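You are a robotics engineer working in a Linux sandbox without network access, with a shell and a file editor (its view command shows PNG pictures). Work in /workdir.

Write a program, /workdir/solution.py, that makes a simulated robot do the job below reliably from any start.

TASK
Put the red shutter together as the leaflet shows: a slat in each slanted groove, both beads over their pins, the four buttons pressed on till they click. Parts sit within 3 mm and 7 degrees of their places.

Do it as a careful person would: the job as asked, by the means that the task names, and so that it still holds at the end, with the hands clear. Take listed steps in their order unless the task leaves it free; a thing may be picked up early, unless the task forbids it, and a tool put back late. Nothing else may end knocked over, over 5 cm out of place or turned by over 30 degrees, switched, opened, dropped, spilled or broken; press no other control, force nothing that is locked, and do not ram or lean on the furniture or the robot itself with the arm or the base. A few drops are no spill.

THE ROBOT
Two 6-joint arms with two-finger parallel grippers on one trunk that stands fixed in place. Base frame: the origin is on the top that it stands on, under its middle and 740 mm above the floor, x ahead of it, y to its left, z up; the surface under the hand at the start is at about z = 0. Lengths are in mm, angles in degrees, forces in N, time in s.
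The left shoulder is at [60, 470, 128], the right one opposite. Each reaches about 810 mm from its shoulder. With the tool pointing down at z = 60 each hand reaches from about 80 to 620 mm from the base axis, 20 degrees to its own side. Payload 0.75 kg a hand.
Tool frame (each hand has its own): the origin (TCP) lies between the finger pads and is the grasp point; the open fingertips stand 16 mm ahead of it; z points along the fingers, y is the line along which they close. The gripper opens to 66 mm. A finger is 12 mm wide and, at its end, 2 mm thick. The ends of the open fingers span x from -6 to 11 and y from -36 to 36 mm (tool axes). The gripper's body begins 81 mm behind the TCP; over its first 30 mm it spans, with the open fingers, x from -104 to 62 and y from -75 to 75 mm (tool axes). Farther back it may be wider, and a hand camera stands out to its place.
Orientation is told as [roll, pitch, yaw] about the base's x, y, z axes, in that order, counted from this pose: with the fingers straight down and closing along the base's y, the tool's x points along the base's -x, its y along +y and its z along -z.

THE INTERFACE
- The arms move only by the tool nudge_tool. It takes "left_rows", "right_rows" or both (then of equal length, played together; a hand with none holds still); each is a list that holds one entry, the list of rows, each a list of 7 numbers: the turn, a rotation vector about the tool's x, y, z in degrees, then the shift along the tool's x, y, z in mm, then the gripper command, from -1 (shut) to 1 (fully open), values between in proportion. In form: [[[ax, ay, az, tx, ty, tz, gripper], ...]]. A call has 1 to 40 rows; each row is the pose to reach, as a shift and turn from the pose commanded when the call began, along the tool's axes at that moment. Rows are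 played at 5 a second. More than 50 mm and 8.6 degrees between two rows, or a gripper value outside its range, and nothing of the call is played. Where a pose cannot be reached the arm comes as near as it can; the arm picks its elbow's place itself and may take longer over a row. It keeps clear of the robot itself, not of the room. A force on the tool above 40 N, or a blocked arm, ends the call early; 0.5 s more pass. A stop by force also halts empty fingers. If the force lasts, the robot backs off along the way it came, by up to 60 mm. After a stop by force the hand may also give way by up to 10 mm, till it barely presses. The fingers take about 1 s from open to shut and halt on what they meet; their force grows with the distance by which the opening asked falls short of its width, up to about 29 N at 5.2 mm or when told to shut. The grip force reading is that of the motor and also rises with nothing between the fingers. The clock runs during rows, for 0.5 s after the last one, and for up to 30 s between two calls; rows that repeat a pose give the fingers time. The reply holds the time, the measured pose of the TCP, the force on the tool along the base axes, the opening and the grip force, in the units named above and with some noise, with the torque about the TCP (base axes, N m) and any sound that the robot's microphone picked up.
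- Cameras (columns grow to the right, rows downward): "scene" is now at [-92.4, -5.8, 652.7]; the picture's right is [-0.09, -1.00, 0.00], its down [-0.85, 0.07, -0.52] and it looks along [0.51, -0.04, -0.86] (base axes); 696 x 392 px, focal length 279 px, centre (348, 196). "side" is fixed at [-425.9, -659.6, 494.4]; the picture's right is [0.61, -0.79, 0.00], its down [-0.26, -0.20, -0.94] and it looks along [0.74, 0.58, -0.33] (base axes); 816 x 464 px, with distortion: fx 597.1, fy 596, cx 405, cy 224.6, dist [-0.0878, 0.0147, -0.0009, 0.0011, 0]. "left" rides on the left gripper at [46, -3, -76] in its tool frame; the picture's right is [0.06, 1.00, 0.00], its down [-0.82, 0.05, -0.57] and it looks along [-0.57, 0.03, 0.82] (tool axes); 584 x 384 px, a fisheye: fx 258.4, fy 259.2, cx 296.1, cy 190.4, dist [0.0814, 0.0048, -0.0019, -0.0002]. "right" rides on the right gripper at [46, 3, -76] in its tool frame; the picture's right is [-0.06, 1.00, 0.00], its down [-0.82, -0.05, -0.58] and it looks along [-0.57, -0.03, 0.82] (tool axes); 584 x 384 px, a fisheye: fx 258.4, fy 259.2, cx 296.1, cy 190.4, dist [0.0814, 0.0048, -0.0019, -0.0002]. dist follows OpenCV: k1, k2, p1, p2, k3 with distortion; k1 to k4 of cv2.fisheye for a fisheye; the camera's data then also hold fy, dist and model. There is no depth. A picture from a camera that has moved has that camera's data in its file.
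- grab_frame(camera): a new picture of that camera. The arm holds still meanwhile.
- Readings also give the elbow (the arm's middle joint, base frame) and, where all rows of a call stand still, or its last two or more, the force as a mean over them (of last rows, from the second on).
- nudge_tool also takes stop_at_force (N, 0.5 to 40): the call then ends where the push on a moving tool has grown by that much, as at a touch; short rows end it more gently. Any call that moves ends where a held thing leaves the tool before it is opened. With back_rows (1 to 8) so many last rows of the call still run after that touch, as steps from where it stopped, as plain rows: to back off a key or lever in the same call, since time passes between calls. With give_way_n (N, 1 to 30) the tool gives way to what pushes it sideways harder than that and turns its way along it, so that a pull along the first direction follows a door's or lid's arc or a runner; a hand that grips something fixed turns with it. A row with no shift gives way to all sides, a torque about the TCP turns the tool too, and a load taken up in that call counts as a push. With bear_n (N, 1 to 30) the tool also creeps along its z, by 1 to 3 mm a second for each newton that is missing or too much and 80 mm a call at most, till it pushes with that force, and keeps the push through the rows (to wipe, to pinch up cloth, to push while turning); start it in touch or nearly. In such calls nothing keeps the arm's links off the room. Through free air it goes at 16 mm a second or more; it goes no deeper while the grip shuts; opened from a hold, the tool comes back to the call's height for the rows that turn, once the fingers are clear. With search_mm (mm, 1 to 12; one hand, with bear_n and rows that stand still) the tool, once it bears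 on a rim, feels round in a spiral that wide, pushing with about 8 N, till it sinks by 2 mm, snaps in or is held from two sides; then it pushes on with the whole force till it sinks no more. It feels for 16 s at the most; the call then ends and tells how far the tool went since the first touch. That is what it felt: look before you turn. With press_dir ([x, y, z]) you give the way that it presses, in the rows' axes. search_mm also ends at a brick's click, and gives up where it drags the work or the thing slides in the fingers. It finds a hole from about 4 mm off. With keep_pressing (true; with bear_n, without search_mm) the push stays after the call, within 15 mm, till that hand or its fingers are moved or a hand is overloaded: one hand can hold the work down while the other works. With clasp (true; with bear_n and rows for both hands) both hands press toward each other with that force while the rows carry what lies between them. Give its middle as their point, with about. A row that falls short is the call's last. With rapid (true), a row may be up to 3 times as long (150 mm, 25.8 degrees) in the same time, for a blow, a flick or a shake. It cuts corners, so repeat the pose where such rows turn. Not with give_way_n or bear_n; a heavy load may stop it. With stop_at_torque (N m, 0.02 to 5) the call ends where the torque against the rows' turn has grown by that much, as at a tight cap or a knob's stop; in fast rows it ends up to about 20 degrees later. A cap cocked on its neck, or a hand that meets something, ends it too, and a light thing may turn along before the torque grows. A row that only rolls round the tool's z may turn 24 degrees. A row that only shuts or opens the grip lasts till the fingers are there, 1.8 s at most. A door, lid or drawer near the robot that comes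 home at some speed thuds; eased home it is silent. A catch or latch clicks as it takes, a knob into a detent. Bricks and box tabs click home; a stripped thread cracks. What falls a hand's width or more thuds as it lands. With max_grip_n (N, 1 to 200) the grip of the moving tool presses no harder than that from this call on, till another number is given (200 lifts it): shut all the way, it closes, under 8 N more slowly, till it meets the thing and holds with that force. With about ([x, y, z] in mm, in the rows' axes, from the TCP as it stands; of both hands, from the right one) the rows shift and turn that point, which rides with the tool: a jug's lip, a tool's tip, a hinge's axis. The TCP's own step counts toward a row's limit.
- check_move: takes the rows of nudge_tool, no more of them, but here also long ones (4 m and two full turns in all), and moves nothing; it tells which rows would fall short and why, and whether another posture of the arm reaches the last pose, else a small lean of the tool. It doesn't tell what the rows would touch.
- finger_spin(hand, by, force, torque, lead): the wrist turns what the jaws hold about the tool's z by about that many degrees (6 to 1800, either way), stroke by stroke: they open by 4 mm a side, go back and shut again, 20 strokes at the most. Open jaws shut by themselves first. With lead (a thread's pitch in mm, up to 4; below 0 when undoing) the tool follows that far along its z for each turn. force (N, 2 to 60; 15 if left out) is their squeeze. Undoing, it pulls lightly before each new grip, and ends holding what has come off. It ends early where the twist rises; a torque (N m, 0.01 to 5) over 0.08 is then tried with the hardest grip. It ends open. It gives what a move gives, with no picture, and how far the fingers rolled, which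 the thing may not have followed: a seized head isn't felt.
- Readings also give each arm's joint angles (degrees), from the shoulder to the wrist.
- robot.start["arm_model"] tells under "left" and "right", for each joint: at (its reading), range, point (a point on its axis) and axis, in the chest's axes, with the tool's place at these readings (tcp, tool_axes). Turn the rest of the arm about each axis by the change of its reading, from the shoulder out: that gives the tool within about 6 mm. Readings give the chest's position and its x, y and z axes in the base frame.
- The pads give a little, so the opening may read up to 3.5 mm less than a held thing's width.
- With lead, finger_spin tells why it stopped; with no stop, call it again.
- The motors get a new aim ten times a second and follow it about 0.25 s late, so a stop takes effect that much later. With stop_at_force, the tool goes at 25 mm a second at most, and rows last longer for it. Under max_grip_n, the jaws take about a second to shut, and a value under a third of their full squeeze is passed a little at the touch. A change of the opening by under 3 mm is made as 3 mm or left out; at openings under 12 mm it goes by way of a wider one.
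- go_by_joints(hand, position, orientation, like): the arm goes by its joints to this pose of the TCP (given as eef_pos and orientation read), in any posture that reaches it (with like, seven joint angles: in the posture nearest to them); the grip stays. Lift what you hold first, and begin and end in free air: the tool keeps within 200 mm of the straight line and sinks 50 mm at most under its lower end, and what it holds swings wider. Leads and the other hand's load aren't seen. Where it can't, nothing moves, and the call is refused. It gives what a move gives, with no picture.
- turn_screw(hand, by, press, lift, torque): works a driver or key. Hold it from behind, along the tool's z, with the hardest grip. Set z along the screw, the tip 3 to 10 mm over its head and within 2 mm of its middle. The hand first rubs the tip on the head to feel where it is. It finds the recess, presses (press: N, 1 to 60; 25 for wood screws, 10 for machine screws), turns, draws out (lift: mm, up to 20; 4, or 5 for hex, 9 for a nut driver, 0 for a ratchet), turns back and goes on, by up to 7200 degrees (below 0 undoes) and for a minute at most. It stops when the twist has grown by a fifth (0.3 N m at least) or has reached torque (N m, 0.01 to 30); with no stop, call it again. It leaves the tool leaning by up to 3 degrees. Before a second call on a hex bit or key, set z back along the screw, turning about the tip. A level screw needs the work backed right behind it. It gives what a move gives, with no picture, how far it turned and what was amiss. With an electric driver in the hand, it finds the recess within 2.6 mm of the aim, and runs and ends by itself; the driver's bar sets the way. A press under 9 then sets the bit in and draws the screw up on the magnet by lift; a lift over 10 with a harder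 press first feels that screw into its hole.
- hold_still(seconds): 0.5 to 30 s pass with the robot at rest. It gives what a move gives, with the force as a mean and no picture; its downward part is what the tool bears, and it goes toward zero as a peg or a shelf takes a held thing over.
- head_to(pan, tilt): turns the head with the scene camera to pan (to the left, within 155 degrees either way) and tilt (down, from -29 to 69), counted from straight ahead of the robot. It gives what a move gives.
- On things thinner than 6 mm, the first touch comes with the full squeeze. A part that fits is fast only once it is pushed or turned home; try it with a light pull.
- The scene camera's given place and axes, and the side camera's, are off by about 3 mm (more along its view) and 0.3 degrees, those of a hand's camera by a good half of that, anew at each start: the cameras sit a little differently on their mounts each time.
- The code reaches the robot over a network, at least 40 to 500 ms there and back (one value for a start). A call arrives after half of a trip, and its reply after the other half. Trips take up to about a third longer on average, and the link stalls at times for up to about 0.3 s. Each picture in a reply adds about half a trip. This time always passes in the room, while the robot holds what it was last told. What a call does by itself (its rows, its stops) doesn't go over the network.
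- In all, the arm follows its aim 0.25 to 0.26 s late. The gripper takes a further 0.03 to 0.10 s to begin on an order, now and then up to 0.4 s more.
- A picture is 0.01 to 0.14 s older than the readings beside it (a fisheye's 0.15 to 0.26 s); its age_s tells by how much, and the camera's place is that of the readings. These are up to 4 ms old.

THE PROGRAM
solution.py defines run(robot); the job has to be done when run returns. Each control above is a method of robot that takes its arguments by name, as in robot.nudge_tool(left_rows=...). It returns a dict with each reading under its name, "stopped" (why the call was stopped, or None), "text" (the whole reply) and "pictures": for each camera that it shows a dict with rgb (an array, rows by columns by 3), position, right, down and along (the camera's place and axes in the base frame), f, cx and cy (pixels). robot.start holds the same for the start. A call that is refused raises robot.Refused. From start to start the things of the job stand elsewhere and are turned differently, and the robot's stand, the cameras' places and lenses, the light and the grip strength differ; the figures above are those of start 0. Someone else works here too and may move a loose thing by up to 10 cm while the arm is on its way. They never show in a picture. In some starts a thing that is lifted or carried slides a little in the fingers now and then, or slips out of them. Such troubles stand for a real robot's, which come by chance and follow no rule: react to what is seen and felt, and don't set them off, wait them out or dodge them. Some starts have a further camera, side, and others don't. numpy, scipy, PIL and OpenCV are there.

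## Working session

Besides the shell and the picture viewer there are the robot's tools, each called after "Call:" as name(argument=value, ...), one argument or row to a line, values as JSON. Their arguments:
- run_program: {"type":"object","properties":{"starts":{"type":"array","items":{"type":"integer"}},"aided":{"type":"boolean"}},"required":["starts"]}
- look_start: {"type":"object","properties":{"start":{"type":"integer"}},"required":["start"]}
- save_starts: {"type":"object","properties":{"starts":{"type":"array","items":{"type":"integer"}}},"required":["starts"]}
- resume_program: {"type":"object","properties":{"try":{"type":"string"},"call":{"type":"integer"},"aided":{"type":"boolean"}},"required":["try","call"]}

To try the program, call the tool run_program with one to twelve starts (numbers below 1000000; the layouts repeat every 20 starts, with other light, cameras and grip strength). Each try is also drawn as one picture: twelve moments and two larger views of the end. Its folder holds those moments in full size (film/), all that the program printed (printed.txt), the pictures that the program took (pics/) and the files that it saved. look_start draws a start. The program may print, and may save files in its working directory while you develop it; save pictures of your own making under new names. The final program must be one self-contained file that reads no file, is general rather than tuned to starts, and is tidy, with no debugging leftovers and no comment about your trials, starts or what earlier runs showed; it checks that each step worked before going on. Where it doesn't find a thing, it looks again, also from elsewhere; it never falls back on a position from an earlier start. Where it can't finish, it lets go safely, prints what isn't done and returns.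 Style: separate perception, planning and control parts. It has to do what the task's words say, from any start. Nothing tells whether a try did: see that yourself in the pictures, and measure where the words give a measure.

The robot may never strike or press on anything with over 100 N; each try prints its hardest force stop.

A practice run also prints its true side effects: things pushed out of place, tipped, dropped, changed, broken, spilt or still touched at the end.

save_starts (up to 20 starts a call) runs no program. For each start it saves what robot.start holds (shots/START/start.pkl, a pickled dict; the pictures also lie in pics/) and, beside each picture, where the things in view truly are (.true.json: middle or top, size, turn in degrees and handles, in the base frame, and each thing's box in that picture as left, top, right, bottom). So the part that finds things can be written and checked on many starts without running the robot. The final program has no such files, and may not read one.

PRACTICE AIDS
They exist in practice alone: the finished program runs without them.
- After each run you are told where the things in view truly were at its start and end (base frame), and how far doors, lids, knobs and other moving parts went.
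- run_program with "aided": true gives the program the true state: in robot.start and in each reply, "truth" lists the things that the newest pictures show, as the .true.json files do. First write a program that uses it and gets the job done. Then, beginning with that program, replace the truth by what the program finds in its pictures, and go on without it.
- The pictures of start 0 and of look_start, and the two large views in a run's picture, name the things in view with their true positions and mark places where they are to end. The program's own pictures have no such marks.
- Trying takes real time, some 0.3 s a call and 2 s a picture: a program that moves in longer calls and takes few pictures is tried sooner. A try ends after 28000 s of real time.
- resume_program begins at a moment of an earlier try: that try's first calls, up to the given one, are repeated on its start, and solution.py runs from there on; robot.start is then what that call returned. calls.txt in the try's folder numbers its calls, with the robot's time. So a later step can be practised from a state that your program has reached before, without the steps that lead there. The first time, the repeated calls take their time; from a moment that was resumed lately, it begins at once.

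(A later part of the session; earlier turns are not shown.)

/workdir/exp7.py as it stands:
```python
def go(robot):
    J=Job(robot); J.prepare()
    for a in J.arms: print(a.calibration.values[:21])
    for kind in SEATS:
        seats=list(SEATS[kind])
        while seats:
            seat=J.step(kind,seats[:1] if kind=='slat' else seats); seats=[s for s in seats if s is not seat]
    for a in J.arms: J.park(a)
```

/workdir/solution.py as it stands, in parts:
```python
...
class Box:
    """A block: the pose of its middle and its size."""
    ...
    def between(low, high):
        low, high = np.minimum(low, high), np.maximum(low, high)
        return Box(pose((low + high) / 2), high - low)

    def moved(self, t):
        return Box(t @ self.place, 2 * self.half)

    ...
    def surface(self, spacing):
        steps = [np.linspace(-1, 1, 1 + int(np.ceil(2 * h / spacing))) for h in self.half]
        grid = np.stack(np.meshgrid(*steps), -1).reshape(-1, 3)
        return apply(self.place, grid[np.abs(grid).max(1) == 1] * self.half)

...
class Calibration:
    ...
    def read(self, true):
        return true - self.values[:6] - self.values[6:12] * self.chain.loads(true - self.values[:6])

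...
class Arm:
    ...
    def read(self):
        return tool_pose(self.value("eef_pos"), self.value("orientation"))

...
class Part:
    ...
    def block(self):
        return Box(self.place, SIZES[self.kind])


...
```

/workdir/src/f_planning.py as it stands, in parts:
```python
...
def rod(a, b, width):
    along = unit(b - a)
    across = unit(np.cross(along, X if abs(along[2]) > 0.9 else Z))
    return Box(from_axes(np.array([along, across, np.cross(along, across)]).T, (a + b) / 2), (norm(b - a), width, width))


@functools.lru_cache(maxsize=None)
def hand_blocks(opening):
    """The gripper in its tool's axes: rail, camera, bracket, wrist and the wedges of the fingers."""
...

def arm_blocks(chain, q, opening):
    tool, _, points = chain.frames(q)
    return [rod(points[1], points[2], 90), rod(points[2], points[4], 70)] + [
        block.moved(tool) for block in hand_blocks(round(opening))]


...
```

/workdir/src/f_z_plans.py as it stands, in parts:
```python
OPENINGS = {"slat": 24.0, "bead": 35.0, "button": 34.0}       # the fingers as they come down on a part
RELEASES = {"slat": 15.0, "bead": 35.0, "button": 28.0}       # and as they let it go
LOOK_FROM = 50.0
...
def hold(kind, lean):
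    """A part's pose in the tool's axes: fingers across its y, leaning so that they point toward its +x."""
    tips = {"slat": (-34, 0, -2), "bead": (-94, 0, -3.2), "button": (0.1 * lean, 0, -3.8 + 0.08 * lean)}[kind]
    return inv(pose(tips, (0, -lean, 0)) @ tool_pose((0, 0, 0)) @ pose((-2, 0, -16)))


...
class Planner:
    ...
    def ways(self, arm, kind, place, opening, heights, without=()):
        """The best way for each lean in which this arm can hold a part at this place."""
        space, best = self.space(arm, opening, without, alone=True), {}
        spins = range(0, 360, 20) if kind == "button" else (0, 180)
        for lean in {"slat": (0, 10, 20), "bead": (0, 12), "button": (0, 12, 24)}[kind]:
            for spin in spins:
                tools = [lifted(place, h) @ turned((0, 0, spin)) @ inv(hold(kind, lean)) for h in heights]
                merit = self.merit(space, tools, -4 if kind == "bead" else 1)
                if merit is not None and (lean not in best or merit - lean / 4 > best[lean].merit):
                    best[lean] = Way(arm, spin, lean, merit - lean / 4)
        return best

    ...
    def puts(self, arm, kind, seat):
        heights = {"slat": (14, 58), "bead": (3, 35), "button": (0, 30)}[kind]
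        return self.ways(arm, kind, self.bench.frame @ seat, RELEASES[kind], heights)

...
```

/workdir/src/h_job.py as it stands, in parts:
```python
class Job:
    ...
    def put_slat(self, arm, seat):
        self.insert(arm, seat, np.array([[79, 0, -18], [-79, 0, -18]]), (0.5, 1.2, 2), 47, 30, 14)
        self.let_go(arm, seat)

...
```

```bash
cd /workdir && python3 - <<'E'
p='src/f_planning.py'; s=open(p).read()
a=s.index('@functools.lru_cache(maxsize=None)\ndef hand_blocks'); b=s.index('def arm_blocks')
s=s[:a]+'''HAND_BODY = [Box.between((-27, -76, -97), (27, 76, -68)),        # the fingers' rail, in the tool's axes
             Box.between((27, -9, -92), (62, 9, -68)),           # the camera
             Box.between((-104, -24, -142), (-27, 24, -90)),     # the bracket across from it
             Box.between((-40, -34, -230), (32, 34, -97))]       # the wrist


def finger_slices(opening, marks):
    """The fingers are wedges: for each, blocks between these distances from its tip."""
    return [Box.between((-4 - 0.42 * min(far, 58), s * opening / 2, 16 - near),
                        (8 + 0.48 * min(far, 58), s * (opening / 2 + min(2 + 0.43 * far, 25)), 16 - far))
            for s in (1, -1) for near, far in marks]


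@functools.lru_cache(maxsize=None)
def hand_points(opening):
    slices = finger_slices(opening, [(s, s) for s in (0, 5, 10, 15, 21, 28, 36, 46, 58, 72)])
    return np.vstack([block.surface(16) for block in HAND_BODY + slices])


'''+s[b:]
s=s.replace('''    return [rod(points[1], points[2], 90), rod(points[2], points[4], 70)] + [
        block.moved(tool) for block in hand_blocks(round(opening))]''','''    hand = HAND_BODY + finger_slices(opening, ((0, 8), (8, 20), (20, 38), (38, 84)))
    return [rod(points[1], points[2], 90), rod(points[2], points[4], 70)] + [block.moved(tool) for block in hand]''')
open(p,'w').write(s)
p='src/f_z_plans.py'; s=open(p).read()
s=s.replace('"slat": (14, 58)','"slat": (24, 58)').replace('"slat": 15.0','"slat": 14.0').replace('"button": (0, 12, 24)','"button": (0, 14, 28, -14, -28)').replace('lean / 4','abs(lean) / 4').replace('0.08 * lean','0.08 * abs(lean)').replace('-4 if kind == "bead" else 1','-4 if kind == "bead" else 0')
open(p,'w').write(s)
p='src/h_job.py'; s=open(p).read()
s=s.replace("47, 30, 14)","47, 31, 22)")
open(p,'w').write(s)
E
python3 t9.py | cut -c1-200; echo 'OFF[:]=[(0,0,0),(2,0,0),(0,0,0),(-2,0,0),(0,0,0),(1.3,0,0)]' > off.py; cat src/*.py hooks.py exp7.py off.py > solution.py
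```

```text
0 r0(26) r0(31) r0(31) r0(31) l0R0(31) l20(23) l10(27) l0(27) l0(30) | l0(30) r0(31) | r0(32) l0(30) r0(32) l0(32) | 11
1 r0(26) r0(31) r0(31) r0(31) l0R0(30) l0R0(30) l0R0(30) l0R0(30) l20(24) | r0(30) l0(31) | r0(32) l14(25) r0(30) l0(32) | 13
2 r0(26) r0(31) r0(31) r0(30) l0R0(31) l0R0(31) l20(24) l10(26) l0(28) | l0(31) r0(31) | r0(32) l0(32) r0(32) l0(32) | 10
3 r0(26) r0(31) r0(30) r0(30) l0R0(31) l0R0(30) l0R0(30) l0R0(30) l20(24) | r0(30) l0(31) | r0(32) l14(28) r-14(28) l0(32) | 11
4 r0(26) r0(32) r0(32) r0(31) l0R0(31) l0R0(31) l0R0(31) l0R0(31) l20(24) | r0(30) l0(31) | r0(32) l14(27) r0(32) l0(32) | 11
5 r0(26) r0(31) r0(31) r0(31) l0R0(31) l0R0(31) l0R0(31) l20(20) l10(24) | r0(30) l0(31) | r0(25) l0(32) r0(31) !!no button in reach | 9
6 r0(26) r0(32) r0(32) r0(31) l0R0(31) l0R0(31) l0R0(31) l0R0(31) l20(24) | r0(30) l0(31) | r0(32) l-14(24) r0(32) l0(32) | 10
7 r0(26) r0(31) r0(30) r0(30) l0R0(31) l0R0(31) l20(24) l10(26) l0(28) | r0(30) r0(31) | r0(32) l0(32) r0(32) l-14(19) | 10
8 r0(26) r0(31) r0(31) r0(31) l0R0(31) l20(23) l10(27) l0(27) l0(30) | l0(30) l0(31) | r0(32) l0(32) l28(20) l0(32) | 12
9 r0(26) r0(31) r0(31) r0(31) l0R0(31) l0R0(31) l20(24) l10(26) l0(28) | l0(31) r0(23) | r0(32) l0(32) r0(32) l0(32) | 12
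10 r0(26) r0(31) r0(31) r0(31) l0R0(31) l0R0(31) l20(24) l10(26) l0(28) | r0(30) r0(31) | r0(32) l0(32) r0(32) l0(32) | 10
11 r0(26) r0(31) r0(31) r0(31) l0R0(31) l0R0(30) l0R0(30) l0R0(30) l20(24) | r0(30) l0(28) | r0(32) l14(27) r0(32) l0(32) | 9
12 r0(26) r0(31) r0(31) r0(31) l0R0(30) l0R0(30) l0R0(30) l0R0(30) l20(24) | r0(30) l0(31) | r0(32) l14(28) r0(32) l0(32) | 9
13 r0(26) r0(31) r0(31) r0(31) l0R0(31) l0R0(31) l20(11) l20(25) l10(28) | r0(30) r0(31) | r0(32) l0(28) r-14(26) l0(32) | 9
14 r0(26) r0(31) r0(31) r0(31) l0R0(31) l20(24) l10(27) l0(27) l0(30) | l0(30) r0(31) | r0(31) l0(32) r0(32) l0(32) | 9
15 r0(26) r0(32) r0(32) r0(31) l0R0(31) l0R0(31) l0R0(31) l0R0(30) l20(23) | r0(30) l0(31) | r0(32) l14(27) r0(32) l0(32) | 9
16 r0(26) r0(31) r0(31) r0(30) l0R0(31) l20(24) l10(27) l0(27) l0(30) | l0(30) l0(31) | r0(32) l0(32) r0(32) l0(32) | 9
17 r0(26) r0(31) r0(30) r0(30) l0R0(31) l0R0(31) l0R0(31) l0R0(31) l20(23) | r0(30) l0(31) | r0(32) l14(28) r0(32) l0(32) | 9
18 r0(26) r0(32) r0(32) r0(31) l0R0(31) l0R0(31) l0R0(31) l0R0(31) l20(24) | r0(30) l0(31) | r0(32) l14(27) r0(32) l0(32) | 11
19 r0(26) r0(31) r0(31) r0(31) l0R0(30) l20(24) l10(27) l0(27) l0(30) | l0(30) r0(31) | r0(32) l0(32) r0(32) l0(32) | 9
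```

Call:
run_program(
  starts=[0],
)

```text
start 0: the program ran to its end; ended at 360 s after 154 calls; force stops 0; side effects: none; picture: runs/011_start0/film.png
truly, at the start (base frame, mm): shutter slat middle [424.0, 436.0, 24.0], turned -90.0 degrees; shutter slat middle [417.0, 403.0, 24.0], turned -90.0 degrees; shutter slat middle [409.0, 370.0, 24.0], turned -90.0 degrees; shutter slat middle [402.0, 337.0, 24.0], turned -90.0 degrees; shutter slat middle [394.0, 303.0, 24.0], turned -90.0 degrees; shutter slat middle [385.0, -241.0, 24.0], turned -90.0 degrees; shutter slat middle [397.0, -273.0, 24.0], turned -90.0 degrees; shutter slat middle [409.0, -304.0, 24.0], turned -90.0 degrees; shutter slat middle [421.0, -336.0, 24.0], turned -90.0 degrees; cover bead middle [194.0, 43.0, 17.0], turned -90.0 degrees; cover bead middle [243.0, 43.0, 17.0], turned -90.0 degrees; wooden button middle [138.0, 19.0, 8.0], turned -72.0 degrees; wooden button middle [197.0, 277.0, 8.0], turned 110.0 degrees; wooden button middle [83.0, -58.0, 8.0], turned -146.0 degrees; wooden button middle [138.0, -336.0, 8.0], turned -172.0 degrees; slat comb middle [403.0, -288.0, 9.0], turned -69.0 degrees
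truly, at the end (base frame, mm): shutter slat middle [424.0, 436.0, 24.0], turned 143.0 degrees; shutter slat middle [400.0, 4.0, 31.0], turned -104.0 degrees; shutter slat middle [396.0, 40.0, 40.0], turned -124.0 degrees; shutter slat middle [402.0, 337.0, 24.0], turned 143.0 degrees; shutter slat middle [394.0, 303.0, 24.0], turned 143.0 degrees; shutter slat middle [390.0, -22.0, 32.0], turned 90.0 degrees; shutter slat middle [391.0, -55.0, 32.0], turned 90.0 degrees; shutter slat middle [391.0, -88.0, 32.0], turned 90.0 degrees; shutter slat middle [422.0, -337.0, 24.0], turned -164.0 degrees; cover bead middle [194.0, 43.0, 17.0], turned -90.0 degrees; cover bead middle [243.0, 43.0, 17.0], turned -90.0 degrees; wooden button middle [138.0, 19.0, 8.0], turned -72.0 degrees; wooden button middle [197.0, 277.0, 8.0], turned 110.0 degrees; wooden button middle [83.0, -58.0, 8.0], turned -146.0 degrees; wooden button middle [138.0, -336.0, 8.0], turned -172.0 degrees; slat comb middle [403.0, -289.0, 9.0], turned -69.0 degrees
een [ 3.65  1.86 35.37] [ 0.11 -2.3   0.48] [38.55 32.22]
   above [-0.43  0.2  46.86] [ 0.01 -0.02  0.02] [-1.7  -0.11 -5.35  0.01 -4.81 -0.38]
   read [-0.66 -0.08 31.55] [-0.26 -0.09 -0.13] [-5.1, -6.7, 0.8]
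   seen [-0.46  0.1  31.34] [-0.27 -0.18 -0.2 ] [31.6  31.09]
   low [ 0.78  0.39 23.  ] [ 0.01 -0.21  0.19] [-4.0, -4.9, 1.4]
   seated (array([ 0.23, -0.15, -0.74]), array([0.04, 0.36, 0.02]))
slat [ 386.78 -241.18   24.  ] -> [  0.   -42.5   32.12] right 0 right 0
   above [ 0.96 -0.46 46.95] [-0.07 -0.04 -0.07] [-0.12 -0.19 -0.57 -0.   -0.46 -0.19]
   read [ 2.32  1.36 34.32] [-0.14 -0.53  0.25] [-4.6, -8.2, 4.0]
   seen [ 2.42  1.35 36.08] [-0.14 -2.51  0.46] [39.55 32.64]
   above [ 0.03 -0.36 47.05] [-0.28 -0.01  0.19] [-0.5   0.05 -2.22  0.   -2.63 -0.54]
   read [ 0.6  -0.01 31.12] [-0.13 -0.1   0.25] [-5.5, -6.0, 1.8]
   seen [ 0.64 -0.35 31.05] [-0.18 -0.76 -0.02] [32.11 30.  ]
   low [ 0.17  0.32 23.3 ] [ 0.02 -0.16  0.07] [-2.6, -4.2, 1.9]
   seated (array([ 0.21, -0.22, -1.18]), array([ 0.07,  0.28, -0.01]))
slat [420.26 402.62  24.  ] -> [ 0.   -9.5  32.12] left 0 right 0
   meeting 10 0.1694915254237288 [ 1.15 -0.13 -1.43  0.03  0.11  0.02]
   widths 5.9 5.9
   above [-0.26 -0.18 46.47] [-0.1   0.09 -0.09] [-1.55 -0.18  0.76 -0.   -1.31 -0.2 ]
   read [ 0.7   2.99 33.04] [0.47 0.06 0.08] [-4.6, -7.0, 3.7]
   seen [ 0.69  3.15 32.32] [ 0.46 -0.4   0.19] [32.87 31.77]
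   low [ 1.02  3.92 22.68] [ 0.65 -0.15  0.23] [-6.0, -7.6, 2.2]
   seated None
slat [411.23 369.78  24.  ] -> [ 0.   23.5  32.12] left 0 right 0
   meeting 12 0.20689655172413793 [ 0.88 -0.14 -1.69  0.02 -0.16  0.02]
   widths 5.9 5.9
   above [-0.19  0.27 47.27] [-0.01  0.09  0.11] [-1.53 -0.06  1.37 -0.   -0.86 -0.18]
   read [-0.24  0.68 31.71] [0.07 0.19 0.1 ] [-6.0, -9.9, 2.4]
   seen [-0.02  0.73 31.35] [0.13 0.07 0.34] [31.25 31.46]
   low [-0.32  1.11 23.26] [ 0.21 -0.07  0.49] [-5.0, -7.9, 2.6]
   seated None
slat [165.93 684.48  24.  ] -> [ 0.   56.5  32.12] left 20 left 20
Traceback (most recent call last):
  File "solution.py", line 1383, in run
    try: go(robot)
         ~~^^^^^^^
  File "solution.py", line 1392, in go
    seat=J.step(kind,seats[:1] if kind=='slat' else seats); seats=[s for s in seats if s is not seat]
  File "solution.py", line 1344, in step
    self.take(part, take)
    ~~~~~~~~~^^^^^^^^^^^^
  File "solution.py", line 1239, in take
    raise Missing(f"the {part.kind} is not where it was")
<run_path>.Missing: the slat is not where it was
```

```bash
cd /workdir && ls -la . src runs && wc -l src/*.py
```

```text
.:
total 216
drwxr-xr-x  8 agent agent  4096 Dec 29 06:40 .
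drwxr-xr-x 22 root  root   4096 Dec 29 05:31 ..
-rw-r--r--  1 agent agent    37 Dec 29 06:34 .gitignore
-rw-r--r--  1 agent agent  2447 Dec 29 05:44 base_dev.py
-rw-r--r--  1 agent agent  2693 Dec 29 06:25 dev.py
-rw-r--r--  1 agent agent  1237 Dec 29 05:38 exp1.py
-rw-r--r--  1 agent agent   652 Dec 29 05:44 exp2.py
-rw-r--r--  1 agent agent   589 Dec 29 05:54 exp3.py
-rw-r--r--  1 agent agent  1432 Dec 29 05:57 exp4.py
-rw-r--r--  1 agent agent   971 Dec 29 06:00 exp5.py
-rw-r--r--  1 agent agent  2121 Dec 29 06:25 exp6.py
-rw-r--r--  1 agent agent   316 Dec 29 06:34 exp7.py
-rw-r--r--  1 agent agent  1933 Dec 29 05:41 geo.py
-rw-r--r--  1 agent agent  1649 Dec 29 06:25 hooks.py
-rw-r--r--  1 agent agent  1040 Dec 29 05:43 kin1.py
-rw-r--r--  1 agent agent  3428 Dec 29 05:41 meas1.py
-rw-r--r--  1 agent agent   918 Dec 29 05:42 meas2.py
-rw-r--r--  1 agent agent    60 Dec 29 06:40 off.py
drwxr-xr-x  2 agent agent  4096 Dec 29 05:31 pics
-rw-r--r--  1 agent agent  1559 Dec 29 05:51 plot.py
drwxr-xr-x 13 agent agent  4096 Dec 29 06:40 runs
-rw-r--r--  1 agent agent   789 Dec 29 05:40 sheet.py
drwxr-xr-x 22 agent agent  4096 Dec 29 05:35 shots
-rw-r--r--  1 agent agent 65824 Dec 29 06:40 solution.py
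drwxr-xr-x  2 agent agent  4096 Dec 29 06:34 src
drwxr-xr-x  3 agent agent  4096 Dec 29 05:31 start0
-rw-r--r--  1 agent agent   636 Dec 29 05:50 t1.py
-rw-r--r--  1 agent agent  1509 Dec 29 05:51 t2.py
-rw-r--r--  1 agent agent  1102 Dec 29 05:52 t3.py
-rw-r--r--  1 agent agent  2614 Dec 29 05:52 t4.py
-rw-r--r--  1 agent agent  1032 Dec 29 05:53 t5.py
-rw-r--r--  1 agent agent   742 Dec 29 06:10 t6.py
-rw-r--r--  1 agent agent  1283 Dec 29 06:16 t7.py
-rw-r--r--  1 agent agent   781 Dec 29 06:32 t8.py
-rw-r--r--  1 agent agent  1441 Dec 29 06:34 t9.py
-rw-r--r--  1 agent agent  1057 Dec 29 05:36 truth.py
drwxr-xr-x  2 agent agent  4096 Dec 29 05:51 v

runs:
total 52
drwxr-xr-x 13 agent agent 4096 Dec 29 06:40 .
drwxr-xr-x  8 agent agent 4096 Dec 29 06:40 ..
drwxr-xr-x  4 agent agent 4096 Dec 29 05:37 002_start1
drwxr-xr-x  4 agent agent 4096 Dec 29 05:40 003_start0
drwxr-xr-x  4 agent agent 4096 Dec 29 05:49 004_start0
drwxr-xr-x  4 agent agent 4096 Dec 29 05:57 005_start0
drwxr-xr-x  4 agent agent 4096 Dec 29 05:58 006_start0
drwxr-xr-x  4 agent agent 4096 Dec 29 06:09 007_start0
drwxr-xr-x  4 agent agent 4096 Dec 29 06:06 007_start3
drwxr-xr-x  4 agent agent 4096 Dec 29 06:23 008_start0
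drwxr-xr-x  4 agent agent 4096 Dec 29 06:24 009_start0
drwxr-xr-x  4 agent agent 4096 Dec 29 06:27 010_start0
drwxr-xr-x  4 agent agent 4096 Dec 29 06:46 011_start0

src:
total 96
drwxr-xr-x 2 agent agent 4096 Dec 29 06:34 .
drwxr-xr-x 8 agent agent 4096 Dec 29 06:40 ..
-rw-r--r-- 1 agent agent  111 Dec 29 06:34 00_head.py
-rw-r--r-- 1 agent agent 3298 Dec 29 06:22 a_geometry.py
-rw-r--r-- 1 agent agent 1558 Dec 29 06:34 b_parts.py
-rw-r--r-- 1 agent agent 9052 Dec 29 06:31 c_vision.py
-rw-r--r-- 1 agent agent 2404 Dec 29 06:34 d_shapes.py
-rw-r--r-- 1 agent agent 5616 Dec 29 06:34 d_x_search.py
-rw-r--r-- 1 agent agent 6229 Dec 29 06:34 d_y_bench.py
-rw-r--r-- 1 agent agent 6756 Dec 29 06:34 e_kinematics.py
-rw-r--r-- 1 agent agent 6320 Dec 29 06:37 f_planning.py
-rw-r--r-- 1 agent agent 6096 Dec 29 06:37 f_z_plans.py
-rw-r--r-- 1 agent agent 6999 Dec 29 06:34 g_arm.py
-rw-r--r-- 1 agent agent 9360 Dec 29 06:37 h_job.py
    7 src/00_head.py
  115 src/a_geometry.py
   30 src/b_parts.py
  181 src/c_vision.py
   50 src/d_shapes.py
   94 src/d_x_search.py
  124 src/d_y_bench.py
  141 src/e_kinematics.py
  131 src/f_planning.py
  120 src/f_z_plans.py
  158 src/g_arm.py
  200 src/h_job.py
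 1351 total
```

```bash
cd /workdir && cat src/00_head.py src/a_geometry.py src/b_parts.py src/c_vision.py src/d_shapes.py
```

```text
import functools
import itertools

import cv2
import numpy as np
from scipy.spatial.transform import Rotation

# ============================== geometry ==============================

X, Y, Z = np.eye(3)
DOWN = np.diag([-1.0, 1.0, -1.0])       # tool axes with the fingers straight down


def pose(position=(0, 0, 0), turn=(0, 0, 0)):
    """4 x 4 transform from a shift and a rotation vector in degrees."""
    out = np.eye(4)
    out[:3, :3] = cv2.Rodrigues(np.radians(np.asarray(turn, float)))[0]
    out[:3, 3] = position
    return out


def turned(vector):
    return pose(turn=vector)


def from_axes(rotation, position):
    out = np.eye(4)
    u, _, v = np.linalg.svd(np.asarray(rotation, float))
    out[:3, :3], out[:3, 3] = u @ v, position
    return out


def tool_pose(position, angles=(0, 0, 0)):
    """Tool pose from a position and [roll, pitch, yaw] as the robot tells them."""
    return from_axes(Rotation.from_euler("xyz", angles, degrees=True).as_matrix() @ DOWN, position)


def inv(t):
    out = np.eye(4)
    out[:3, :3] = t[:3, :3].T
    out[:3, 3] = -t[:3, :3].T @ t[:3, 3]
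    return out


def apply(t, points):
    return np.asarray(points, float) @ t[:3, :3].T + t[:3, 3]


def turn_of(t):
    return Rotation.from_matrix(t[:3, :3]).as_rotvec(degrees=True)


def gap(a, b):
    """Shift and turn that lead from pose a to pose b, along the axes that both are given in."""
    return np.r_[b[:3, 3] - a[:3, 3], turn_of(b @ inv(a))]


def nudged(t, step):
    """Pose t after the shift and turn that gap() tells."""
    out = turned(step[3:]) @ t
    out[:3, 3] = t[:3, 3] + step[:3]
    return out


def shifted(t, shift):
    return pose(shift) @ t


def unit(v):
    v = np.asarray(v, float)
    return v / np.maximum(np.linalg.norm(v, axis=-1, keepdims=True), 1e-9)


def norm(v):
    return float(np.linalg.norm(v))


def heading(t):
    return float(np.degrees(np.arctan2(t[1, 0], t[0, 0])))


def box_distance(local, half):
    over = np.abs(local) - half
    return np.linalg.norm(np.maximum(over, 0), axis=-1) + np.minimum(over.max(-1), 0)


class Box:
    """A block: the pose of its middle and its size."""

    def __init__(self, place, size):
        self.place, self.half = place, np.asarray(size, float) / 2

    @staticmethod
    def between(low, high):
        low, high = np.minimum(low, high), np.maximum(low, high)
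        return Box(pose((low + high) / 2), high - low)

    def moved(self, t):
        return Box(t @ self.place, 2 * self.half)

    def grown(self, by):
        return Box(self.place, 2 * (self.half + by))

    def distance(self, points):
        return box_distance(apply(inv(self.place), points), self.half)

    def surface(self, spacing):
        steps = [np.linspace(-1, 1, 1 + int(np.ceil(2 * h / spacing))) for h in self.half]
        grid = np.stack(np.meshgrid(*steps), -1).reshape(-1, 3)
        return apply(self.place, grid[np.abs(grid).max(1) == 1] * self.half)

    def hides(self, points, eye):
        """Whether the block lies between each point and the eye."""
        back = inv(self.place)
        start = apply(back, points)
        way = apply(back, eye) - start
        way = np.where(np.abs(way) < 1e-9, 1e-9, way)
        a, b = (-self.half - start) / way, (self.half - start) / way
        enter, leave = np.minimum(a, b).max(-1), np.maximum(a, b).min(-1)
        return (enter < leave) & (leave > 0) & (enter < 1)



# ============================== the kit ==============================
# Frame axes: origin on the table under its middle, y along it and away from the heart, z up.
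# A part's axes: origin in its middle, x along it, z up as it is to be taken.

FRAME_TOP, FRAME_FOOT = 51.0, 9.0
SLANT = 30.0
MOUTHS = -119.4 + 33.0 * np.arange(9)
SLAT = np.array([158.0, 7.0, 36.0])
BEAD = np.array([350.0, 27.0, 9.0])
BUTTON = np.array([18.0, 18.0, 16.0])
STILE, PIN_SPAN, PIN_TOP = 86.5, 130.0, 70.0
COMB_FLOOR, REST_TOP = 6.0, 12.0
GROOVE_DEPTH = 21.8                     # down the slant, from a groove's mouth to the middle of its slat

SIZES = {"slat": SLAT, "bead": BEAD, "button": BUTTON}
COUNTS = {"slat": 9, "bead": 2, "button": 4}

GROOVES = [pose((0, y, FRAME_TOP), (SLANT, 0, 0)) @ pose((0, 0, -GROOVE_DEPTH)) for y in MOUTHS]
BEAD_SEATS = [pose((s * STILE, 0, FRAME_TOP + BEAD[2] / 2), (0, 0, 90)) for s in (1, -1)]
BUTTON_SEATS = [pose((s * STILE, t * PIN_SPAN, FRAME_TOP + BEAD[2] + BUTTON[2] / 2)) for s in (1, -1) for t in (-1, 1)]

SEATS = {"slat": GROOVES, "bead": BEAD_SEATS, "button": BUTTON_SEATS}

FRAME_BLOCKS = [Box.between((70 * s, -200, FRAME_FOOT), (100 * s, 200, FRAME_TOP)) for s in (1, -1)] + [
    Box.between((-70, -200, FRAME_FOOT), (70, -135.5, FRAME_TOP)),
    Box.between((-70, 180.4, FRAME_FOOT), (70, 200, FRAME_TOP))]
PINS = [Box(pose((*seat[:2, 3], (FRAME_TOP + PIN_TOP) / 2)), (6, 6, PIN_TOP - FRAME_TOP)) for seat in BUTTON_SEATS]
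LEAFLET = Box(pose((193, 0, 135), (0, 29, 0)), (6, 414, 310))       # it stands somewhere along y

# ============================== perception ==============================

GAMMA = 1.5


class View:
    """A picture with its camera's lens and the place that the robot gives for it."""

    def __init__(self, picture):
        self.rgb = cv2.GaussianBlur(np.asarray(picture["rgb"], np.float32) ** GAMMA, (0, 0), 0.6) ** (1 / GAMMA)
        self.size = np.array(self.rgb.shape[1::-1])
        self.focal = np.array([picture["f"], picture.get("fy", picture["f"])], float)
        self.centre = np.array([picture["cx"], picture["cy"]], float) - 0.5
        self.fisheye = picture.get("model") == "fisheye"
        self.k = np.r_[picture.get("dist", []), np.zeros(4)][:4]
        axes = np.array([picture["right"], picture["down"], picture["along"]], float).T
        self.place = from_axes(axes, picture["position"])

    def bend(self, t):
        t2, k = t * t, self.k
        return 1 + t2 * (k[0] + t2 * (k[1] + t2 * (k[2] + t2 * k[3])))

    def pixels(self, points):
        """Where points, given in the camera's axes, show."""
        if self.fisheye:
            off = np.hypot(points[..., 0], points[..., 1]) + 1e-9
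            angle = np.minimum(np.arctan2(off, points[..., 2]), 1.6)
            scale = angle * self.bend(angle) / off
        else:
            scale = 1 / np.maximum(points[..., 2], 1e-3)
        return points[..., :2] * scale[..., None] * self.focal + self.centre

    def rays(self, pixels):
        flat = (np.asarray(pixels, float) - self.centre) / self.focal
        off = np.linalg.norm(flat, axis=-1, keepdims=True) + 1e-9
        angle = off if self.fisheye else np.arctan(off)
        for _ in range(10 if self.fisheye else 0):
            angle = off / self.bend(angle)
        return np.concatenate([flat / off * np.sin(angle), np.cos(angle)], -1)

    def on_level(self, pixels, height, place):
        """The points at that height which show at these pixels, with the camera at place."""
        way = self.rays(pixels) @ place[:3, :3].T
        return place[:3, 3] + way * ((height - place[2, 3]) / np.minimum(way[..., 2:], -1e-3))

    def shows(self, pixels, margin=4):
        inside = ((pixels > margin) & (pixels < self.size - 1 - margin)).all(-1)
        if self.fisheye:
            inside &= np.linalg.norm(pixels - self.centre, axis=-1) < 0.5 * self.size[0] - margin
        return inside

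    def colours(self, pixels):
        flat = pixels.reshape(-1, pixels.shape[-2], 2).astype(np.float32)
        out = cv2.remap(self.rgb, flat, None, cv2.INTER_LINEAR, borderMode=cv2.BORDER_REPLICATE)
        return out.reshape(pixels.shape[:-1] + (3,))


def ramp(value, low, high):
    return np.clip((value - low) / (high - low), 0, 1)


def red(c):
    return ramp((c[..., 0] - 2 * c[..., 1] + c[..., 2]) / (c[..., 0] + 40), 0.08, 0.2) * ramp(c[..., 0], 35, 55) \
        * ramp(c[..., 0] - c[..., 2], 15, 35)


def green(c):
    return ramp((2 * c[..., 1] - c[..., 0] - c[..., 2]) / (c[..., 1] + 30), 0.07, 0.14) \
        * ramp(c[..., 1] - c[..., 0], 0, 8)


def pale(c):
    top = c.max(-1)
    return (1 - ramp((top - c.min(-1)) / (top + 10), 0.3, 0.42)) * ramp(top, 70, 100) * (1 - green(c))


def black(c):
    tint = np.maximum(1.6 * (c[..., 0] - c[..., 1]), 4 * (c[..., 1] - np.maximum(c[..., 0], c[..., 2])))
    return 1 - ramp(np.maximum(c.max(-1), tint + 15), 55, 75)


def edge(a, b, first, second, smooth=False):
    """Sample points along a straight edge, each with its direction and the normals of its two faces."""
    a, b = np.asarray(a, float), np.asarray(b, float)
    trim = min(1.5 / norm(b - a), 0.3)
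    return [(a + t * (b - a), unit(b - a), unit(first), unit(second), np.full(3, smooth))
            for t in np.linspace(trim, 1 - trim, max(3, int(norm(b - a) / 4)))]


def rim(middle, radius, face, wall, count):
    """Sample points round a level circle between a flat face and a wall that looks outward (1) or inward (-1)."""
    outs = [np.array([np.cos(a), np.sin(a), 0]) for a in np.arange(count) * 2 * np.pi / count]
    return [(middle + radius * out, np.cross(Z, out), face, wall * out, np.zeros(3)) for out in outs]


class Shape:
    """A solid's edges, its paint, and the blocks of it that may hide an edge."""

    def __init__(self, samples, paint, solids=()):
        self.points, self.along, self.first, self.second, smooth = np.array(samples, float).transpose(1, 0, 2)
        self.smooth, self.paint, self.solids = smooth[:, 0] > 0, paint, list(solids)

    def visible(self, view, seen, blockers):
        """Edge points in view, for the pose `seen` in the camera's axes: index, pixel, outward normal, crease."""
        eye = inv(seen)[:3, 3]
        sight = unit(eye - self.points)
        one, two = (sight * self.first).sum(1), (sight * self.second).sum(1)
        pixels = view.pixels(apply(seen, self.points))
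        keep = np.where(self.smooth, one * two < 0, np.maximum(one, two) > 0.1) & view.shows(pixels)
        lifted = self.points + 0.3 * (self.first + self.second)
        for box in self.solids + [b.moved(inv(seen)) for b in blockers]:
            keep[keep] = ~box.hides(lifted[keep], eye)
        index = np.flatnonzero(keep)
        own = np.where(((one > 0.1) | (one > two))[index, None], self.first[index], self.second[index])
        other = self.first[index] + self.second[index] - own
        inward = own * (own * other).sum(1, keepdims=True) - other
        tangent = unit(view.pixels(apply(seen, self.points[index] + 0.2 * self.along[index])) - pixels[index])
        normal = tangent[:, ::-1] * [1, -1]
        side = view.pixels(apply(seen, self.points[index] + 0.2 * inward)) - pixels[index]
        normal *= -np.sign((side * normal).sum(1, keepdims=True))
        return index, pixels[index], normal, np.minimum(one, two)[index] > 0


def find_edges(view, pixels, normals, crease, paint, reach):
    """Searches along each normal for where the paint ends: offset in pixels, found, hidden by a finger."""
    steps = np.arange(-reach - 2.5, reach + 2.6, 0.5)
    strip = view.colours(pixels[:, None] + normals[:, None] * steps[:, None])
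    inner = (strip[:, 0:-10] + strip[:, 1:-9] + strip[:, 2:-8]) / 3
    outer = (strip[:, 8:-2] + strip[:, 9:-1] + strip[:, 10:]) / 3
    change = inner - outer
    light = strip ** GAMMA
    slope = ((light[:, 4:-6] - light[:, 6:-4]) * unit(change)).sum(-1)
    offsets = steps[5:-5]
    score = np.minimum(np.linalg.norm(change, axis=-1), 90) * paint(inner) * (1 - black(outer))
    score *= np.where(crease[:, None], change.sum(-1) > 0, 1)
    if reach > 6:
        score *= np.where(crease[:, None], 1, 1 - 0.6 * paint(outer))
    score *= 1 - 0.5 * (offsets / reach) ** 2
    peak = (slope[:, 1:-1] >= slope[:, :-2]) & (slope[:, 1:-1] > slope[:, 2:])
    best = (score[:, 1:-1] * peak).argmax(1) + 1
    row = np.arange(len(best))
    before, at, after = slope[row, best - 1], slope[row, best], slope[row, best + 1]
    fine = 0.25 * (before - after) / np.minimum(before - 2 * at + after, -1e-6)
    found = (score[row, best] > 16) & peak[row, best - 1]
    middle = len(offsets) // 2
    hidden = np.maximum(black(inner[:, middle]), black(outer[:, middle])) > 0.5
    return offsets[best] + np.clip(fine, -0.3, 0.3), found, hidden


class Fit:
    """A pose in the camera's axes, with how well the picture bears it out."""

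    def __init__(self, seen, count, share, covariance):
        self.seen, self.count, self.share, self.covariance = seen, count, share, covariance


def fit_shape(view, shape, seen, spread, reaches=(8, 5, 3, 2), pivot=None, blockers=()):
    """Moves the shape from the pose `seen` till its edges lie on the picture's.

    spread holds the uncertainty of that pose: three shifts and three turns in the axes `pivot`."""
    pivot = np.eye(4) if pivot is None else pivot
    local, state, weight = inv(pivot) @ seen, np.zeros(6), 1 / np.asarray(spread, float) ** 2
    placed = lambda s: pivot @ pose(s[:3], s[3:]) @ local
    for reach in reaches:
        index, pixels, normals, crease = shape.visible(view, placed(state), blockers)
        if len(index) < 6:
            return Fit(seen, 0, 0.0, np.diag(1 / weight))
        offsets, found, hidden = find_edges(view, pixels, normals, crease, shape.paint, reach)
        points, normals = shape.points[index[found]], normals[found]
        marks = pixels[found] + normals * offsets[found, None]
        misfit = lambda s: ((view.pixels(apply(placed(s), points)) - marks) * normals).sum(1)
        for scale in (reach / 2, reach / 4, reach / 5):
            errors = misfit(state)
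            slopes = np.stack([(misfit(state + 0.01 * d) - errors) / 0.01 for d in np.eye(6)], 1)
            trust = 1 / (1 + (errors / scale) ** 2) ** 2 / (0.5 * reach) ** 2
            information = slopes.T @ (slopes * trust[:, None]) + np.diag(weight)
            state = state - np.linalg.solve(information, slopes.T @ (errors * trust) + weight * state)
    count = int((np.abs(misfit(state)) < 0.8).sum())
    return Fit(placed(state), count, count / max(1, int((found | ~hidden).sum())), np.linalg.inv(information))



def frame_shape():
    top, foot, edges = FRAME_TOP, FRAME_FOOT, []
    outer, inner, deep, first, last = 99.65, 70.27, 80.18, -135.5, 180.4
    for s in (1, -1):
        edges += [((outer * s, -200, top), (outer * s, 200, top), Z, s * X),
                  ((outer * s, -165, foot), (outer * s, 165, foot), -Z, s * X),
                  ((-outer, 199.7 * s, top), (outer, 199.7 * s, top), Z, s * Y),
                  ((inner * s, first, foot), (inner * s, 160, foot), -Z, -s * X)]
        corners = np.r_[first, np.c_[MOUTHS - 6.5, MOUTHS + 6.5].ravel(), last]
        edges += [((inner * s, a, top), (inner * s, b, top), Z, -s * X) for a, b in corners.reshape(-1, 2)]
        for y in MOUTHS:
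            edges += [((inner * s, y - 6.5, top), (deep * s, y - 6.5, top), Z, Y + Z),
                      ((inner * s, y + 6.5, top), (deep * s, y + 6.5, top), Z, -Y),
                      ((deep * s, y - 6.5, top), (deep * s, y + 6.5, top), Z, -s * X)]
    edges += [((-inner, first, top), (inner, first, top), Z, Y), ((-inner, last, top), (inner, last, top), Z, -Y),
              ((-inner, first, foot), (inner, first, foot), -Z, Y)]
    return Shape([sample for e in edges for sample in edge(*e)], red, FRAME_BLOCKS)


def block_edges(size):
    half, edges = np.asarray(size) / 2, []
    for k in range(3):
        along, first, second = np.roll(np.eye(3), -k, 0)
        for s, t in ((1, 1), (1, -1), (-1, 1), (-1, -1)):
            middle = (s * first + t * second) * half
            edges += edge(middle - along * half, middle + along * half, s * first, t * second)
    return edges


def bead_shape():
    holes = [rim(X * s * PIN_SPAN + Z * BEAD[2] / 2, 3.6, Z, -1, 16) for s in (1, -1)]
    return Shape(block_edges(BEAD - [0.5, 0.5, 0]) + holes[0] + holes[1], red)


def button_shape():
    radius, half = BUTTON[0] / 2, BUTTON[2] / 2
    samples = rim(Z * half, radius - 1, Z, 1, 28) + rim(-Z * half, radius - 0.3, -Z, 1, 28)
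    for angle in range(0, 360, 15):
        out, before, after = (turned((0, 0, angle + a))[:3, 0] for a in (0, -7.5, 7.5))
        samples += edge(out * radius - Z * half, out * radius + Z * half, before, after, smooth=True)
    return Shape(samples, pale)


FRAME_SHAPE = frame_shape()
SLAT_SHAPE = Shape(block_edges(SLAT), pale)
BEAD_SHAPE = bead_shape()
BUTTON_SHAPE = button_shape()
SHAPES = {"slat": SLAT_SHAPE, "bead": BEAD_SHAPE, "button": BUTTON_SHAPE}
```

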